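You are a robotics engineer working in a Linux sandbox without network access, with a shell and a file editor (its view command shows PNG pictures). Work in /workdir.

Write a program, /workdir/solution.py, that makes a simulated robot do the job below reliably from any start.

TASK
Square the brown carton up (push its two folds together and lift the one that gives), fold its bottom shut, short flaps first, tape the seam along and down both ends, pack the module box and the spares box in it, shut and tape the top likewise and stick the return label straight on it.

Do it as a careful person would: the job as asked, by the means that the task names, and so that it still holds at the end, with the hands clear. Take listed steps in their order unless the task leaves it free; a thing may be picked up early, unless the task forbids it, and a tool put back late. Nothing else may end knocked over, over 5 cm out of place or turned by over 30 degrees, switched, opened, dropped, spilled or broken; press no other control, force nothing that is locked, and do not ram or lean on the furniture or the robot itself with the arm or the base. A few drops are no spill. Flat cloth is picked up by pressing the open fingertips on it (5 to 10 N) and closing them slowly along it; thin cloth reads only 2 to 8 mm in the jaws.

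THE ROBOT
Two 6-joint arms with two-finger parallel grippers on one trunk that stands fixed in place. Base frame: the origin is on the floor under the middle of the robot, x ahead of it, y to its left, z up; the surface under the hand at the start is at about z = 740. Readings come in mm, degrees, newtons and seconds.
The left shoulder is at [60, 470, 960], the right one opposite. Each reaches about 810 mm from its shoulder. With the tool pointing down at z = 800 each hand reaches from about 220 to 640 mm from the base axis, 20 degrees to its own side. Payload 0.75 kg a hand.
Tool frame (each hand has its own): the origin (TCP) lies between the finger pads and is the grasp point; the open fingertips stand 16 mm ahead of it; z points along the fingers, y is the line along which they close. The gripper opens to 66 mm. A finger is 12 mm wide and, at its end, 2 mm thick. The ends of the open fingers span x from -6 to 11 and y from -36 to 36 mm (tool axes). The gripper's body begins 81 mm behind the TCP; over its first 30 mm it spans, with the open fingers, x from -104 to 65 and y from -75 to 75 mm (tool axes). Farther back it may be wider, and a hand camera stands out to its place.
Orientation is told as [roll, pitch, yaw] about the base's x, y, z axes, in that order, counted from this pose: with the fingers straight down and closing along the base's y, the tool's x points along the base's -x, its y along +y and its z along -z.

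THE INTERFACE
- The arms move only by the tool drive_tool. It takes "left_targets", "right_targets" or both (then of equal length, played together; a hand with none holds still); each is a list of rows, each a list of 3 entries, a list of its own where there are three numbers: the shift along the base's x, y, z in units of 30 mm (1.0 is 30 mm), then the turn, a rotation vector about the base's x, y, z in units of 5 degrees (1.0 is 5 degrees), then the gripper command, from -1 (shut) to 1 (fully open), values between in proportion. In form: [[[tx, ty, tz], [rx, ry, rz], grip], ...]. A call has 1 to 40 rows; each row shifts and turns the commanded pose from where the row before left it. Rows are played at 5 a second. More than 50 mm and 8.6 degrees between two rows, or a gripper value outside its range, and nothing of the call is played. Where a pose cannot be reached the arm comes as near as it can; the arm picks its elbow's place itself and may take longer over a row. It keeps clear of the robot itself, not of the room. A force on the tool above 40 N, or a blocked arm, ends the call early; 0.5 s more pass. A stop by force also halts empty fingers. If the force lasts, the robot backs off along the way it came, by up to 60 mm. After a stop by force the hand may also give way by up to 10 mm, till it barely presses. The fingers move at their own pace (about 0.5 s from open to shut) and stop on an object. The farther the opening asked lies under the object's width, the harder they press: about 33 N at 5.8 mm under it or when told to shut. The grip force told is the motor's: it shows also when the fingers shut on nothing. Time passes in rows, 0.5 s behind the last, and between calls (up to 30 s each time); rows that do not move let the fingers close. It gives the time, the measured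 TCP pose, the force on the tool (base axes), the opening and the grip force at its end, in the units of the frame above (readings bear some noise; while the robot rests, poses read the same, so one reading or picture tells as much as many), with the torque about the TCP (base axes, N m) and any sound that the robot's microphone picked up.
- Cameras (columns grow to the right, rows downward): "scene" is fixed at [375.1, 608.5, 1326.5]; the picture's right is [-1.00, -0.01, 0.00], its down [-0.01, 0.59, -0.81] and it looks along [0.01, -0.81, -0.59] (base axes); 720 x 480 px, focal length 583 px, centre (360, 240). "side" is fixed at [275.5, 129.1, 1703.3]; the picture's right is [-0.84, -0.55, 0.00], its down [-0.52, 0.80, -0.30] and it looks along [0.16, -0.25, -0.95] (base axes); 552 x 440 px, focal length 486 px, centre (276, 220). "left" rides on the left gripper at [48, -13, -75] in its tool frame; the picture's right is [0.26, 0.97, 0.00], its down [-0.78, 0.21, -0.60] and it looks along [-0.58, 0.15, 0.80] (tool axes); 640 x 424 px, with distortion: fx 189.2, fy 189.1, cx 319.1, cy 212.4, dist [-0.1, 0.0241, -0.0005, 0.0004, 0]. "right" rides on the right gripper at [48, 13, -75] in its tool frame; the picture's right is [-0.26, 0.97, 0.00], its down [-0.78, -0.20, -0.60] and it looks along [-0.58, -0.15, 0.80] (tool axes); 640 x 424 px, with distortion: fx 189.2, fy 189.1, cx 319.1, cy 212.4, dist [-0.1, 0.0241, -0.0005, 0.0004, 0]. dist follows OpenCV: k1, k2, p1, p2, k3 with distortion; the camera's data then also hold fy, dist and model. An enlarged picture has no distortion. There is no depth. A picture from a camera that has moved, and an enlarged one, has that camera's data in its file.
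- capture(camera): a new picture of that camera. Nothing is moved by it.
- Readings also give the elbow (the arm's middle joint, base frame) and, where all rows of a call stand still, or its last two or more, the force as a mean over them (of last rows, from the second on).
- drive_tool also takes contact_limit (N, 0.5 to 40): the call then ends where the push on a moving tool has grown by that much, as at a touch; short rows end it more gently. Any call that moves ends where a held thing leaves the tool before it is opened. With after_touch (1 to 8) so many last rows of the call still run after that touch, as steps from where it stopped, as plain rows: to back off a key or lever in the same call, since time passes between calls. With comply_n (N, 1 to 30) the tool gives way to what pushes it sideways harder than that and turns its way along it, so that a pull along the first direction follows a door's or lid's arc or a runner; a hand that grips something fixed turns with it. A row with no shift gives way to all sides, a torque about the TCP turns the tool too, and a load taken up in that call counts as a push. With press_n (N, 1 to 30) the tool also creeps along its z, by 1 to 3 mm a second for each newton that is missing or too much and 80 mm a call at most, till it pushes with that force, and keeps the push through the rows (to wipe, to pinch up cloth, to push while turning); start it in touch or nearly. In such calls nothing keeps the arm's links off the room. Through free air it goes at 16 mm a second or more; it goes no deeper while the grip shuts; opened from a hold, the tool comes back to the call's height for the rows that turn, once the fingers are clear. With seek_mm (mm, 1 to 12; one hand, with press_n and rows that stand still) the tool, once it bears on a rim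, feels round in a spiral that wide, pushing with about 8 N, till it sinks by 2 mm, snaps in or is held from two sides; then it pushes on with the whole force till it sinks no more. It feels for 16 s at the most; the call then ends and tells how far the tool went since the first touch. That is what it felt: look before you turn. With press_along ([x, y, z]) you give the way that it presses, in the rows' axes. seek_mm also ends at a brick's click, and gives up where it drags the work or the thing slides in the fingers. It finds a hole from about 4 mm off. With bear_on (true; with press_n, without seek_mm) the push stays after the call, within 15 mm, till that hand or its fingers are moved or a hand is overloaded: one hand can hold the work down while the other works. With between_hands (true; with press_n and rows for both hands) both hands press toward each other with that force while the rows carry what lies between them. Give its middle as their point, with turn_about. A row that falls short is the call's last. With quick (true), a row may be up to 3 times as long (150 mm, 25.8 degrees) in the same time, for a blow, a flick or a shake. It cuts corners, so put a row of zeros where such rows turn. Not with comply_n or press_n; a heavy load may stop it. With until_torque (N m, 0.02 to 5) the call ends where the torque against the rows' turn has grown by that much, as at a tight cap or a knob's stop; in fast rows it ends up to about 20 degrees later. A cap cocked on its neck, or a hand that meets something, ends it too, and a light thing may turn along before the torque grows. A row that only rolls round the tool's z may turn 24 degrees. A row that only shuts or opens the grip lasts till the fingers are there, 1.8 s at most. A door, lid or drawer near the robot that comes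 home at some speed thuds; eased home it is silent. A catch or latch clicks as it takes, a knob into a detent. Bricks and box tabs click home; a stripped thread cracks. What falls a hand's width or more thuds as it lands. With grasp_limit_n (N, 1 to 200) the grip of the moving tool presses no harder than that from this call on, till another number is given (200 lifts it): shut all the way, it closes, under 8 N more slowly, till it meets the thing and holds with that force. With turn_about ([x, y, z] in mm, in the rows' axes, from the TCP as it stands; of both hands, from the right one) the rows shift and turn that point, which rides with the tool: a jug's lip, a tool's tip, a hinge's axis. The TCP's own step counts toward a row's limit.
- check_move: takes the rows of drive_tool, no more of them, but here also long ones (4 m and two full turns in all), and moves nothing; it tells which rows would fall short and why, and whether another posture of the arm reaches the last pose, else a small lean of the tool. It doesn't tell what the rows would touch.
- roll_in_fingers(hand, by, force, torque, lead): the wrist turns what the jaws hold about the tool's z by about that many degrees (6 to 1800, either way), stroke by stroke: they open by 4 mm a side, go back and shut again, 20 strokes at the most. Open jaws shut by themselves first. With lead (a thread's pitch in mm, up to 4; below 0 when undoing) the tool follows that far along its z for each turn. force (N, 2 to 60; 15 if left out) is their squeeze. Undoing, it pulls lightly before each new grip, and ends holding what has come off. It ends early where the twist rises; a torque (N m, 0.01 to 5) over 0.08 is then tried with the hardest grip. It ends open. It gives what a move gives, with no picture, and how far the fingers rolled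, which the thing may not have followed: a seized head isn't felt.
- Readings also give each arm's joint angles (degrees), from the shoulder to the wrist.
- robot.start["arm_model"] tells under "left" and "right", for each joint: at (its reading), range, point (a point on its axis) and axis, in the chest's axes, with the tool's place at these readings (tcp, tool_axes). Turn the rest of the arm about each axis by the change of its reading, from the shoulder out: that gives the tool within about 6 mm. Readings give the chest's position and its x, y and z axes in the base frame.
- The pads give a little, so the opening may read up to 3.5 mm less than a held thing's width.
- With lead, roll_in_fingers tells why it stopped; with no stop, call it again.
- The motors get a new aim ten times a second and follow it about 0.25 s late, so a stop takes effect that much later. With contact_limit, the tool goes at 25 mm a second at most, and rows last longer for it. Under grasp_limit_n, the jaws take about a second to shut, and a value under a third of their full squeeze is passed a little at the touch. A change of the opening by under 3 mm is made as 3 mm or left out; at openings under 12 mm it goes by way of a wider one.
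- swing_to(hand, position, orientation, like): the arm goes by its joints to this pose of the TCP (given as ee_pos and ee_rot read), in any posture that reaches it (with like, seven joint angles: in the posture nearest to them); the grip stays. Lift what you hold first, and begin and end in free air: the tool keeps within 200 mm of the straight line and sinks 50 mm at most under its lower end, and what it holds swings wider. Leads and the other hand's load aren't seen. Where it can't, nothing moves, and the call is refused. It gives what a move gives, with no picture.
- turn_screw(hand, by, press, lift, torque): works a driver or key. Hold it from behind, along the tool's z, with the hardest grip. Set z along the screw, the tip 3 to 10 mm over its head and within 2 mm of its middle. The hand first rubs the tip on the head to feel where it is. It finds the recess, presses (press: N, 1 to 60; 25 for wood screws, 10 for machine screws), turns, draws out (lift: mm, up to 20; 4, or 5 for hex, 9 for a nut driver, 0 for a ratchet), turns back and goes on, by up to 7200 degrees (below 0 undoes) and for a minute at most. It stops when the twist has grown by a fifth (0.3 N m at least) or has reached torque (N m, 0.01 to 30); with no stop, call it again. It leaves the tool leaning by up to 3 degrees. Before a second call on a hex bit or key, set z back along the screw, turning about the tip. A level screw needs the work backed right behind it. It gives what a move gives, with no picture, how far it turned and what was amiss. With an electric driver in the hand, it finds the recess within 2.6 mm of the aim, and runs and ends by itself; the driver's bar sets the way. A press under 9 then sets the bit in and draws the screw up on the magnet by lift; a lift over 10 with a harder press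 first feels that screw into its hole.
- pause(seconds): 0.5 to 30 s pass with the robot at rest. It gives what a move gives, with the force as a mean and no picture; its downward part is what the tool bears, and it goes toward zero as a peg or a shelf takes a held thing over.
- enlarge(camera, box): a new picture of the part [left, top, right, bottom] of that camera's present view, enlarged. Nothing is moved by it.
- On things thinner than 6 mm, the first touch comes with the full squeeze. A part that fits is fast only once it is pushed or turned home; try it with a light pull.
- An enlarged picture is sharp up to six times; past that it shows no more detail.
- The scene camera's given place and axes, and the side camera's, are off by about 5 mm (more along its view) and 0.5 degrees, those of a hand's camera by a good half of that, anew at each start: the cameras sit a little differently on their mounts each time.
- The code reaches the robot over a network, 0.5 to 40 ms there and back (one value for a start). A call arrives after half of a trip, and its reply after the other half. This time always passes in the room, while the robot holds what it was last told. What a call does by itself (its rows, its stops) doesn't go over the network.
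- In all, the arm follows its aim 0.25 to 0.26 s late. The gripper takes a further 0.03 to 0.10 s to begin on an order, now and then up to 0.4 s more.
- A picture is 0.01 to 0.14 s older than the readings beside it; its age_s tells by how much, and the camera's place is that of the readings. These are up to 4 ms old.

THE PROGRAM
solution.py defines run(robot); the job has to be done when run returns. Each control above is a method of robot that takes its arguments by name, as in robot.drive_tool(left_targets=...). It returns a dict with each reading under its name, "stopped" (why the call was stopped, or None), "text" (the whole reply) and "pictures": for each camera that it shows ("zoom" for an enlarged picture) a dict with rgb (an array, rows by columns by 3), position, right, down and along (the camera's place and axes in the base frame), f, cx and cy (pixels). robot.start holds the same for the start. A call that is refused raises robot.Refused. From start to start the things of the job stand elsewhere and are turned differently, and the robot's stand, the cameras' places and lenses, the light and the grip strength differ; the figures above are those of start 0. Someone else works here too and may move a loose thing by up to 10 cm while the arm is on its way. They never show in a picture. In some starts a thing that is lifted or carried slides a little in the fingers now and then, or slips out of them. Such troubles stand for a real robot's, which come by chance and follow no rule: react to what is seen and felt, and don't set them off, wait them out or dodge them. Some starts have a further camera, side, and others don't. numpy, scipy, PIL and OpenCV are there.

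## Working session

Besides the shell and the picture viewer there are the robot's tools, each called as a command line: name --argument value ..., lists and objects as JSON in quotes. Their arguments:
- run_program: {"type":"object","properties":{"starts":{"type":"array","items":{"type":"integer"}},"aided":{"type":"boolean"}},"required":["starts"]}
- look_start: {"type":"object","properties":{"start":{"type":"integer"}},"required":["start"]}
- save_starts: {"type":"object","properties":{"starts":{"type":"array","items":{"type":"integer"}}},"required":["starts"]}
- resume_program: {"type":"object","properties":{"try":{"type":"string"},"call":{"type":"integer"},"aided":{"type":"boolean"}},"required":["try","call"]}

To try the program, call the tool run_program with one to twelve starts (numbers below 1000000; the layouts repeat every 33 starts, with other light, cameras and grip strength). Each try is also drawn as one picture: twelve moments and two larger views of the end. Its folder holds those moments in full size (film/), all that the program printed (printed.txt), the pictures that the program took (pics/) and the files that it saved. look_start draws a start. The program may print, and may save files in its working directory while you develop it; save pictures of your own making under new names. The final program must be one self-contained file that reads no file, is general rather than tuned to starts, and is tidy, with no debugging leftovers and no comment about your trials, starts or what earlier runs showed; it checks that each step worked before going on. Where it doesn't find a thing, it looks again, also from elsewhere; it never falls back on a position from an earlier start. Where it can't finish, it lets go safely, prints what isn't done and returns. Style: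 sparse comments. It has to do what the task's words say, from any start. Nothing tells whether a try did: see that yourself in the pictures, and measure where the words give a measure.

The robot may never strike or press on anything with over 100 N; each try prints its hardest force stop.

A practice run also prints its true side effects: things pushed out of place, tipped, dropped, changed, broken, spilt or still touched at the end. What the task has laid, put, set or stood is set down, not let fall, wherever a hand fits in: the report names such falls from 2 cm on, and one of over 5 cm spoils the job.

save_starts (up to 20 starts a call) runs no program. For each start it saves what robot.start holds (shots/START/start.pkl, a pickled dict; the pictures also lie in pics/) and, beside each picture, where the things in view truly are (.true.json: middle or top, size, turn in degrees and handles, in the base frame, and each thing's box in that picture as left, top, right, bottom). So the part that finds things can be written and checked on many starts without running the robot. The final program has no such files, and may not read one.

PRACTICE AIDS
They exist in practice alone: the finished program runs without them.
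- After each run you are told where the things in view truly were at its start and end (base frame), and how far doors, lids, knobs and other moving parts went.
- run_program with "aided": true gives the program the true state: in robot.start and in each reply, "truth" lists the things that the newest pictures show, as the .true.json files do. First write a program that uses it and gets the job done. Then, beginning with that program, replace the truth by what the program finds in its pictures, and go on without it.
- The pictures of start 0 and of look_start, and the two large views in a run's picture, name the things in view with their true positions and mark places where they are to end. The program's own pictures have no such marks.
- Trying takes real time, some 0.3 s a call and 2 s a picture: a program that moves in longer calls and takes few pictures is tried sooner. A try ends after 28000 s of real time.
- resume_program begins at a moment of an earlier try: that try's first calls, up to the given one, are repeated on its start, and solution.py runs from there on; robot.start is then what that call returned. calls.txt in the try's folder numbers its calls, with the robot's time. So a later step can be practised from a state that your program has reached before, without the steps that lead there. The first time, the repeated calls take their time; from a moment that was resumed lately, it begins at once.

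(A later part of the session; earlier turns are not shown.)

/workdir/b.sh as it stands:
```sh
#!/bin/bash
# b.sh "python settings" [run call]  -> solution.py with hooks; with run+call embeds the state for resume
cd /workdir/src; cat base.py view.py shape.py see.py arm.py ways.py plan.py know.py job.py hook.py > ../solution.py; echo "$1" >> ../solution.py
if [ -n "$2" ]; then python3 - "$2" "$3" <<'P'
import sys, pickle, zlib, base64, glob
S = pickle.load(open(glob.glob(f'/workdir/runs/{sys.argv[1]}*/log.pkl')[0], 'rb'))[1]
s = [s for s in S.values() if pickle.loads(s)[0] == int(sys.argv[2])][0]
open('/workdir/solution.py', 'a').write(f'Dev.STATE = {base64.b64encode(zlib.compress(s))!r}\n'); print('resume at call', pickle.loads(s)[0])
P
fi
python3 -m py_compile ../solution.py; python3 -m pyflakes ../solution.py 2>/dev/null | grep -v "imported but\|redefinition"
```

resume_program --try "runs/131_start44" --call 223 --aided true

```text
start 44: the program ran to its end; ended at 1372 s after 531 calls; force stops 0; side effects: none; picture: runs/132_start44/film.png
truly, at the start (base frame, mm): brown carton middle [365.0, -53.0, 742.0], turned -112.0 degrees; module box middle [317.0, 171.0, 755.0], turned -43.0 degrees; brown carton inside top [326.0, -37.0, 813.0], turned -112.0 degrees; spares box middle [332.0, 355.0, 756.0], turned -7.0 degrees; return label middle [472.0, 250.0, 815.0], turned -82.0 degrees; brown carton left bottom flap middle [302.0, 5.0, 748.0], turned to 0.0 degrees (shut 90.0, open 0.0); brown carton front bottom flap middle [287.0, -21.0, 742.0], turned to 0.0 degrees (shut 90.0, open 0.0); brown carton left wall middle [376.0, -25.0, 748.0], turned to 2.0 degrees (shut 90.0, open 0.0); brown carton back bottom flap middle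 [235.0, -151.0, 751.0], turned to 0.0 degrees (shut 90.0, open 0.0); brown carton back wall middle [313.0, -182.0, 751.0], turned to 178.0 degrees (shut 90.0, open 0.0); label feeder middle [505.0, 255.0, 777.0], turned -82.0 degrees; brown carton left top flap middle [451.0, -55.0, 748.0], turned to 0.0 degrees (shut 90.0, open 0.0); brown carton front top flap middle [443.0, -84.0, 742.0], turned to 0.0 degrees (shut 90.0, open 0.0); brown carton back top flap middle [391.0, -214.0, 751.0], turned to 0.0 degrees (shut 90.0, open 0.0); guide pin middle [390.0, 460.0, 753.0], turned -87.0 degrees; power socket middle [325.0, 460.0, 749.0], turned 3.0 degrees
truly, at the end (base frame, mm): brown carton middle [434.0, -120.0, 790.0], turned -45.0 degrees; module box middle [382.0, -167.0, 762.0], turned -45.0 degrees; brown carton inside top [384.0, -171.0, 748.0], turned -45.0 degrees; spares box middle [379.0, -165.0, 793.0], turned -44.0 degrees; return label middle [358.0, -190.0, 840.0], turned -135.0 degrees; brown carton front top flap middle [409.0, -145.0, 838.0], turned to 90.2 degrees (shut 90.0, open 0.0); brown carton right top flap middle [430.0, -216.0, 834.0], turned to 89.9 degrees (shut 90.0, open 0.0); brown carton back top flap middle [355.0, -194.0, 838.0], turned to 90.2 degrees (shut 90.0, open 0.0); brown carton left top flap middle [335.0, -123.0, 834.0], turned to 89.9 degrees (shut 90.0, open 0.0); brown carton right wall middle [454.0, -242.0, 790.0], turned to 91.6 degrees (shut 90.0, open 0.0); brown carton back wall middle [330.0, -219.0, 790.0], turned to 88.4 degrees (shut 90.0, open 0.0); brown carton left wall middle [310.0, -97.0, 790.0], turned to 91.6 degrees (shut 90.0, open 0.0); blue tape gun middle [534.0, -415.0, 769.0], turned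 -4.0 degrees; brown carton front bottom flap middle [409.0, -145.0, 742.0], turned to 90.0 degrees (shut 90.0, open 0.0); brown carton left bottom flap middle [335.0, -123.0, 745.0], turned to 89.7 degrees (shut 90.0, open 0.0); brown carton back bottom flap middle [355.0, -194.0, 742.0], turned to 90.0 degrees (shut 90.0, open 0.0)
truly, parts that move: brown carton left bottom flap turns from 90 (shut) to 0 (open) degrees: 0 at the start, -0.2 to 108.6 on the way, 89.7 at the end; brown carton front bottom flap turns from 90 (shut) to 0 (open) degrees: 0 at the start, -0.4 to 90.4 on the way, 90 at the end; brown carton left wall turns from 90 (shut) to 0 (open) degrees: 2 at the start, 2 to 135 on the way, 91.6 at the end; brown carton back bottom flap turns from 90 (shut) to 0 (open) degrees: 0 at the start, -1.8 to 90.4 on the way, 90 at the end; brown carton back wall turns from 90 (shut) to 0 (open) degrees: 178 at the start, 45 to 178 on the way, 88.4 at the end; brown carton left top flap turns from 90 (shut) to 0 (open) degrees: 0 at the start, 0 to 104.6 on the way, 89.9 at the end; brown carton front top flap turns from 90 (shut) to 0 (open) degrees: 0 at the start, -57.2 to 90.4 on the way, 90.2 at the end; brown carton back top flap turns from 90 (shut) to 0 (open) degrees: 0 at the start, -59.2 to 90.4 on the way, 90.2 at the end
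[263] 3 the tape gun is hard to reach
```

```bash
cd /workdir; grep "SEE tape gun\|STEP\|TROUBLE\|shove_" runs/132_start44/log.txt | cut -c1-170; ./b.sh "Dev.tries = 8"; W=200 ./L 131_start57 318 348 | cut -c1-200
```

```text
[223] STEP 3 shutting and taping its bottom
[263] SEE tape gun [553 -394 -33] m0.79 s92 err [-2 -3 0] z769 t0
[263] TROUBLE the tape gun is hard to reach <lambda>:2210 <lambda>:2226 seal:1865 take_gun:1803 grasp:1483 approach:1450 <lambda>:1483 plan:1797
[306] shove_:1784 r [284 -247 1047] e[-1 -1 1] 1d F[4 4 2] w49.9
[310] SEE tape gun [553 -394 -33] m0.71 s56 err [-2 -3 0] z769 t0
[317] SEE tape gun [553 -393 -33] m0.72 s61 err [-2 -2 0] z769 t0
[320] shove_:1786 r [486 -427 751] e[1 2 1] 1d F[5 2 -7] w21.7
[321] shove_:1788 r [486 -429 751] e[1 0 1] 1d F[8 -0 -5] w49.7
[322] shove_:1789 r [485 -430 809] e[0 -0 -1] 1d F[0 1 -7] w49.7
[328] SEE tape gun [530 -412 -2] m0.81 s108 err [-3 -2 -0] z769 t0
[334] SEE tape gun [530 -412 -2] m0.75 s107 err [-3 -2 -0] z769 t0
[375] STEP 4 turning it over
[402] STEP 5 spreading its flaps
[434] STEP 6 packing the module box
[493] STEP 7 packing the spares box
[554] STEP 8 shutting and taping its top
[627] SEE tape gun [532 -414 -3] m0.82 s121 err [-3 -2 0] z769 t0
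[633] SEE tape gun [532 -414 -3] m0.78 s121 err [-3 -2 -0] z769 t0
[676] STEP 9 peeling the label off
[699] STEP 10 sticking it on
[750] STEP 11 putting the tape gun back
[754] SEE tape gun [532 -417 -4] m0.85 s136 err [-2 -2 0] z769 t0
[318] tape:1797 r [547 -337 989] e[2 -2 -4] F[16 -3 -4] w21.8
[319] tape:1799 l [336 -123 915] e[6 7 2] 1d F[-2 5 20] o | r [542 -332 991] e[-3 3 -2] 1d F[15 -4 -6] w22.3 heard: rip
[320] tape:1800 r [543 -329 1023] e[-3 6 -3] 1d F[7 -2 -10] w22.6
[321] tape:1801 l [336 -123 915] e[6 7 2] 1d F[1 7 18] o | r [539 -326 1060] e[2 0 -2] 1d F[5 0 -8] w21.9
[322] tape:1803 r [505 -292 1075] e[2 0 4] 1d F[14 0 2] w21.8
[323] tape:1804 r [505 -295 1071] e[2 -4 0] 2d F[13 0 7] w22.1 heard: snap, rip
[324] tape:1805 r [435 -223 1083] e[-4 2 -2] 1d F[6 2 0] w22.3 heard: rip, rip
[325] tape:1806 l [327 -130 938] e[-2 1 -5] 1d F[2 -6 -4] o
[326] tape:1807 l [358 -79 944] e[0 3 1] 1d F[-8 10 -1] w32.9
[327] tape:1808 l [358 -81 916] e[0 2 4] F[1 -1 6] w33.0
[328] tape:1809 l [359 -80 915] e[1 2 4] 1d F[-1 1 22] w33.0
[329] tape:1810 r [235 -21 1063] e[-13 7 -4] 3d F[1 -10 -2] w22.8 heard: rip, rip, rip, rip
[330] tape:1811 l [359 -79 915] e[1 4 4] 1d F[9 -9 26] w33.0 | r [196 22 1016] e[-5 2 1] 1d F[0 -1 -1] w22.1
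[331] tape:1813 r [207 11 1016] e[0 -2 1] 1d F[-5 19 -4] w22.3 heard: rip
[332] tape:1814 r [208 10 989] e[1 -3 5] 1d F[-4 0 0] w22.5
[333] tape:1815 r [183 33 986] e[-7 2 3] 2d F[2 -14 -4] w22.6
[334] tape:1818 r [402 -185 1154] e[1 1 4] 1d F[-7 -5 -11] w22.1 heard: snap
[335] seal:1833 l [358 -79 924] e[0 3 -3] 1d F[0 0 -6] w32.9
[336] seal:1834 l [364 -33 989] e[1 1 -2] F[10 -11 -1] w32.9
[337] put_ba:1494 l [399 330 991] e[-1 0 1] F[11 -4 1] w32.9
[338] put_ba:1494 r [441 -377 964] e[42 105 153] 45d F[2 -2 -14] w21.8
[339] put_ba:1494 r [399 -483 812] e[0 -1 1] 1d F[5 -1 -17] w21.8
[340] set_do:1482 r [400 -483 776] e[3 -1 4] 1d F[-6 1 3] w21.9
[341] set_do:1484 r [396 -482 755] e[-1 0 0] F[-6 1 11] w21.8
[342] set_do:1487 r [396 -482 753] e[-1 0 -1] F[-2 0 6] w49.8
[343] set_do:1490 r [394 -483 815] e[-4 0 0] F[3 0 -8] w49.8
[344] review:1404 l [312 -60 1045] e[-1 -2 -1] F[-4 6 0] w32.9 | r [274 -218 1011] e[-3 41 -35] 66d F[2 2 -6] w49.8
[345] review:1404 l [312 -60 1045] e[-1 -2 -1] F[-2 5 0] w32.9 | r [274 -258 1051] e[-3 0 5] 1d F[2 0 -5] w49.8
[348] SEE carton inverted [366 -166 -46 92 89 90 93 90] m0.89 s232 err [0 -5 0 1 -1 0 2 0] z859 up-1.000 of [232, 78, 137, 207, 232, 163, 192, 59]
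[348] TROUBLE the tape has not run from end to end seal:1841
```

```bash
cd /workdir; for a in "300 321" "395 424" "692 727" "790 818"; do W=170 ./L 131_start57 $a | grep "tape:\|HELD\|SEE carton\|grasp" | cut -d' ' -f1,3- ; echo; done
```

```text
[300] r [396 -483 781] e[-1 -1 -1] F[-5 0 4] w49.6
[301] r [398 -482 783] e[0 1 0] F[1 -2 -8] w49.6
[305] r [397 -481 754] e[0 1 0] F[-3 0 7] w49.6
[306] r [398 -483 754] e[1 -1 -1] F[-6 0 1] w21.8
[308] tape gun m0.87 [0.6 0.1 0.8] [0.6 -10.6 0.1] err centre [-1 -4 -3] handle [0 -4 -2]
[309] r [502 -302 1069] e[-51 43 18] 55d F[-9 0 -4] w21.8
[310] r [549 -344 1053] e[-4 1 2] 1d F[1 0 -1] w21.8
[313] tape gun m0.85 [0.5 0.2 -1.4] [0.3 0.4 0.4] err centre [1 4 6] handle [1 5 7]
[314] r [555 -349 996] e[-2 -2 3] F[-1 0 -2] w21.8
[315] r [556 -346 992] e[-1 2 -1] 1d F[-13 1 -4] w21.8
[316] r [557 -346 991] e[0 1 -2] F[12 -2 -4] w21.8
[317] r [557 -347 990] e[0 0 -3] F[15 -2 -5] w21.8
[318] r [547 -337 989] e[2 -2 -4] F[16 -3 -4] w21.8
[319] l [336 -123 915] e[6 7 2] 1d F[-2 5 20] o | r [542 -332 991] e[-3 3 -2] 1d F[15 -4 -6] w22.3 heard: rip
[320] r [543 -329 1023] e[-3 6 -3] 1d F[7 -2 -10] w22.6
[321] l [336 -123 915] e[6 7 2] 1d F[1 7 18] o | r [539 -326 1060] e[2 0 -2] 1d F[5 0 -8] w21.9

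[396] r [401 -481 753] e[-2 1 -2] 1d F[-3 0 6] w49.4
[397] r [401 -482 753] e[-2 1 -2] 1d F[-2 2 7] w21.8
[399] tape gun m0.87 [2.5 0 2.4] [0.7 -9.8 0.1] err centre [0 -4 -2] handle [0 -4 -3]
[400] r [508 -302 1066] e[-52 32 13] 66d F[-8 0 -4] w21.8
[401] r [559 -333 1056] e[-1 1 3] F[-1 0 -2] w21.8
[404] tape gun m0.85 [0.8 0.2 -1.3] [0 0.6 0.3] err centre [1 4 6] handle [1 6 6]
[405] r [561 -336 994] e[-4 1 -1] 1d F[-6 1 -3] w21.8
[406] r [565 -336 994] e[0 1 -1] 1d F[-13 1 -4] w21.8
[407] r [565 -337 992] e[1 0 -4] 1d F[14 -2 -4] w21.8
[408] r [565 -337 992] e[0 0 -4] F[10 0 -8] w21.8
[409] r [553 -326 993] e[1 -1 -2] F[18 -3 -5] w21.8
[410] l [324 -124 915] e[-5 1 2] F[-3 0 21] o | r [549 -322 994] e[-4 3 -1] 1d F[10 -4 -8] w22.1 heard: rip
[411] r [550 -318 1027] e[-3 7 -1] 2d F[7 -3 -9] w22.5
[412] l [324 -124 915] e[-4 2 2] F[-1 7 17] o | r [545 -316 1065] e[1 0 0] F[8 0 -7] w21.8
[413] r [510 -283 1075] e[1 -1 1] F[14 0 -1] w21.8
[414] r [510 -285 1073] e[1 -3 0] 1d F[13 1 4] w21.8 heard: rip
[415] r [439 -214 1084] e[-4 2 -3] 1d F[12 3 3] w21.8 heard: rip, rip
[416] l [325 -126 939] e[-4 -1 -4] F[1 -2 -6] o heard: rip
[417] l [359 -74 944] e[1 2 1] 1d F[-7 10 -1] w33.0
[418] l [358 -74 916] e[0 2 4] F[1 -1 6] w33.1
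[419] l [358 -74 915] e[0 2 4] 1d F[4 -5 23] w33.0
[420] r [229 -15 1062] e[-17 8 -8] 4d F[0 -11 -7] w21.8 heard: rip, rip, rip, rip
[421] l [357 -72 915] e[-1 4 4] 1d F[1 -1 24] w33.3 | r [192 26 1018] e[-6 1 2] 1d F[1 -7 -3] w21.8
[422] r [205 16 1017] e[0 -3 1] 1d F[-4 20 -5] w22.3 heard: rip
[423] r [207 15 992] e[3 -4 8] 1d F[-3 3 1] w22.6 heard: rip, rip
[424] r [180 38 989] e[-6 2 4] 2d F[1 -14 -5] w22.6

[695] r [410 -483 810] e[2 0 -1] F[6 0 -8] w49.8
[696] r [410 -485 782] e[4 -2 -1] F[-4 1 4] w49.8
[697] r [406 -482 782] e[-1 1 -1] F[5 -2 -7] w49.8
[701] r [408 -483 752] e[1 0 -2] F[-4 -1 6] w49.8
[702] r [408 -482 752] e[1 0 -2] F[-4 -1 8] w21.9
[704] tape gun m0.84 [1.4 0.3 1 ] [0.7 -9.2 0.2] err centre [0 -4 -2] handle [0 -3 -3]
[705] r [523 -321 1004] e[-37 29 20] 60d F[-10 2 -3] w21.9
[706] r [562 -348 985] e[2 2 1] 1d F[-2 0 -2] w21.9
[709] tape gun m0.87 [0.7 0.4 -2.9] [0.2 -1 0.4] err centre [1 4 7] handle [1 4 6]
[710] r [565 -352 925] e[0 0 1] 1d F[-12 1 -3] w21.9
[711] r [553 -341 919] e[0 -2 -5] 1d F[16 -3 -8] w21.9
[712] l [345 -132 846] e[8 4 2] 1d F[-2 4 20] o | r [547 -337 921] e[-5 3 -3] 2d F[10 -4 -9] w22.5 heard: rip
[713] r [547 -333 953] e[-6 7 -4] 2d F[6 -2 -11] w22.8
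[714] l [345 -132 846] e[8 4 2] 1d F[2 -4 23] o | r [542 -331 987] e[-2 0 -7] 2d F[10 0 -7] w21.8
[715] r [511 -296 1001] e[0 0 -1] 1d F[14 0 -2] w21.8
[716] r [510 -298 999] e[0 -3 -3] 1d F[9 0 1] w21.8 heard: snap, rip
[717] r [441 -226 1012] e[-5 3 -4] 2d F[12 3 1] w21.9 heard: rip, rip
[718] l [339 -136 866] e[1 0 -8] 1d F[0 -2 -6] o
[719] l [371 -85 871] e[5 2 -3] F[-8 10 2] w33.0
[720] l [373 -86 847] e[7 1 4] 1d F[-1 1 8] w33.0
[721] l [371 -86 846] e[5 1 3] 2d F[3 -2 24] w33.1
[722] r [245 -26 996] e[-12 5 -3] 2d F[0 -10 1] w22.1 heard: rip, rip, rip, rip, rip
[723] l [369 -85 846] e[3 1 3] 2d F[4 -4 27] w33.4 | r [206 17 947] e[-6 0 2] 1d F[2 -12 -3] w21.8
[724] r [217 7 947] e[-1 -5 1] 1d F[-4 18 -8] w22.1 heard: rip
[725] r [217 6 919] e[0 -5 4] 1d F[-4 2 1] w22.2 heard: rip, rip
[726] r [194 30 917] e[-7 0 3] 1d F[2 -13 -2] w22.2
[727] r [410 -188 1084] e[1 1 2] F[-7 -5 -9] w21.9 heard: snap

[790] r [411 -484 755] e[0 1 1] F[-3 1 6] w49.0
[791] r [411 -484 755] e[1 0 0] F[-6 2 2] w21.8
[793] tape gun m0.88 [0 0.1 1.5] [0.8 -11.3 0.3] err centre [0 -4 -2] handle [0 -4 -2]
[794] r [523 -318 1004] e[-36 33 21] 57d F[-10 1 -3] w21.8
[795] r [560 -347 985] e[1 4 2] 1d F[0 1 -1] w21.8
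[798] tape gun m0.85 [0.1 0.2 -1.5] [0 0.3 0.3] err centre [1 4 5] handle [2 5 7]
[799] r [564 -354 926] e[0 0 2] 1d F[-12 2 -4] w21.8
[800] r [564 -352 925] e[1 2 1] F[1 -1 -1] w21.8
[801] r [564 -354 924] e[1 0 -1] F[12 -1 -5] w21.8
[802] r [551 -343 918] e[0 -2 -6] 1d F[16 -3 -8] w21.8
[803] l [336 -135 846] e[-1 0 1] F[-6 14 21] o | r [546 -336 920] e[-5 5 -4] 2d F[16 -5 -8] w22.5 heard: rip
[804] r [546 -335 953] e[-5 7 -4] 2d F[7 -3 -10] w22.9 heard: rip
[805] l [336 -135 846] e[-1 0 1] F[0 2 22] o | r [541 -330 987] e[-2 2 -7] 1d F[13 -1 -7] w22.1
[806] r [508 -297 1001] e[-1 0 -1] 1d F[13 0 -2] w21.8
[807] r [508 -299 998] e[-1 -2 -4] 1d F[11 0 2] w21.9 heard: rip
[808] r [438 -228 1011] e[-7 2 -5] 2d F[8 2 1] w21.9 heard: rip, rip
[809] l [336 -135 867] e[0 0 -7] F[1 -1 -6] o
[810] l [370 -86 874] e[4 1 -1] 1d F[-9 10 2] w33.0
[811] l [370 -86 847] e[4 0 4] 1d F[2 -1 7] w33.0
[812] l [369 -86 846] e[3 1 3] 1d F[0 0 24] w33.1
[813] r [242 -31 991] e[-14 2 -8] 3d F[1 -10 2] w22.8 heard: rip, rip, rip, rip
[814] l [368 -85 846] e[2 2 3] 2d F[2 -1 26] w33.4 | r [201 13 944] e[-8 -2 -2] 1d F[1 -9 -2] w22.1
[815] r [215 2 941] e[0 -7 -5] 1d F[-2 15 -8] w22.3 heard: rip
[816] r [216 0 915] e[0 -9 0] 1d F[-3 3 1] w22.3 heard: snap, rip
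[817] r [190 24 912] e[-8 -3 -3] 1d F[3 -12 -2] w22.3
[818] r [405 -190 1080] e[-3 1 -2] 1d F[-7 -5 -9] w22.1 heard: snap
```

```bash
cd /workdir; cat /tmp/end.py; python3 /tmp/end.py 131_start57 131_start69 131_start38 131_start41 131_start49 131_start52
```

```text
import sys, glob
exec(open('/workdir/dev/st.py').read())
ims = []
for r in sys.argv[1:]:
    fs = sorted(glob.glob(rundir(r) + '/pics/*.png'), key=lambda f: int(f.split('/')[-1].split('_')[0]))[-3:]
    d = {f.split('_')[-1][:-4]: rgb(f) for f in fs}
    row = [d['left'][20:330, 140:500], d['right'][20:330, 140:500]]
    for i in row: cv2.putText(np.ascontiguousarray(i), r, (5, 20), 0, 0.6, (255, 255, 0), 2)
    ims += row
sheet(ims, 4)
```

View /tmp/o.png

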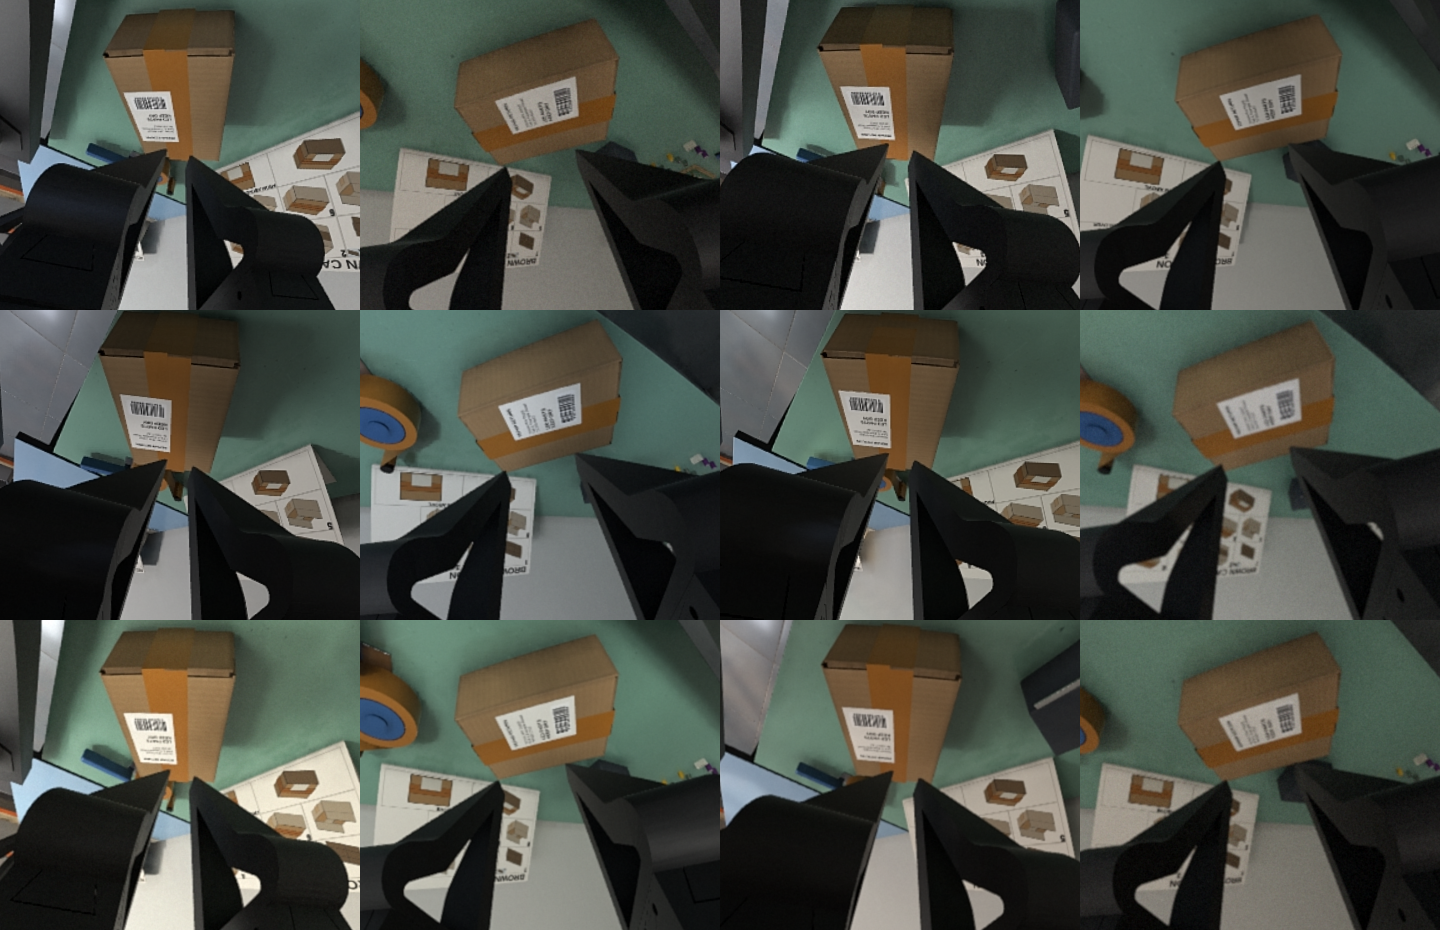

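```bash
cd /workdir; ls; wc -l src/*.py; ./b.sh "Dev.tries = 8"; wc -l solution.py
```

```text
L
S
__pycache__
b.sh
dev
mont.py
pics
runs
shots
solution.py
src
start0
   245 src/arm.py
   196 src/base.py
   152 src/hook.py
   608 src/job.py
   137 src/know.py
   166 src/plan.py
   205 src/see.py
   187 src/shape.py
    24 src/t_sv.py
    90 src/view.py
   239 src/ways.py
  2249 total
2226 solution.py
```

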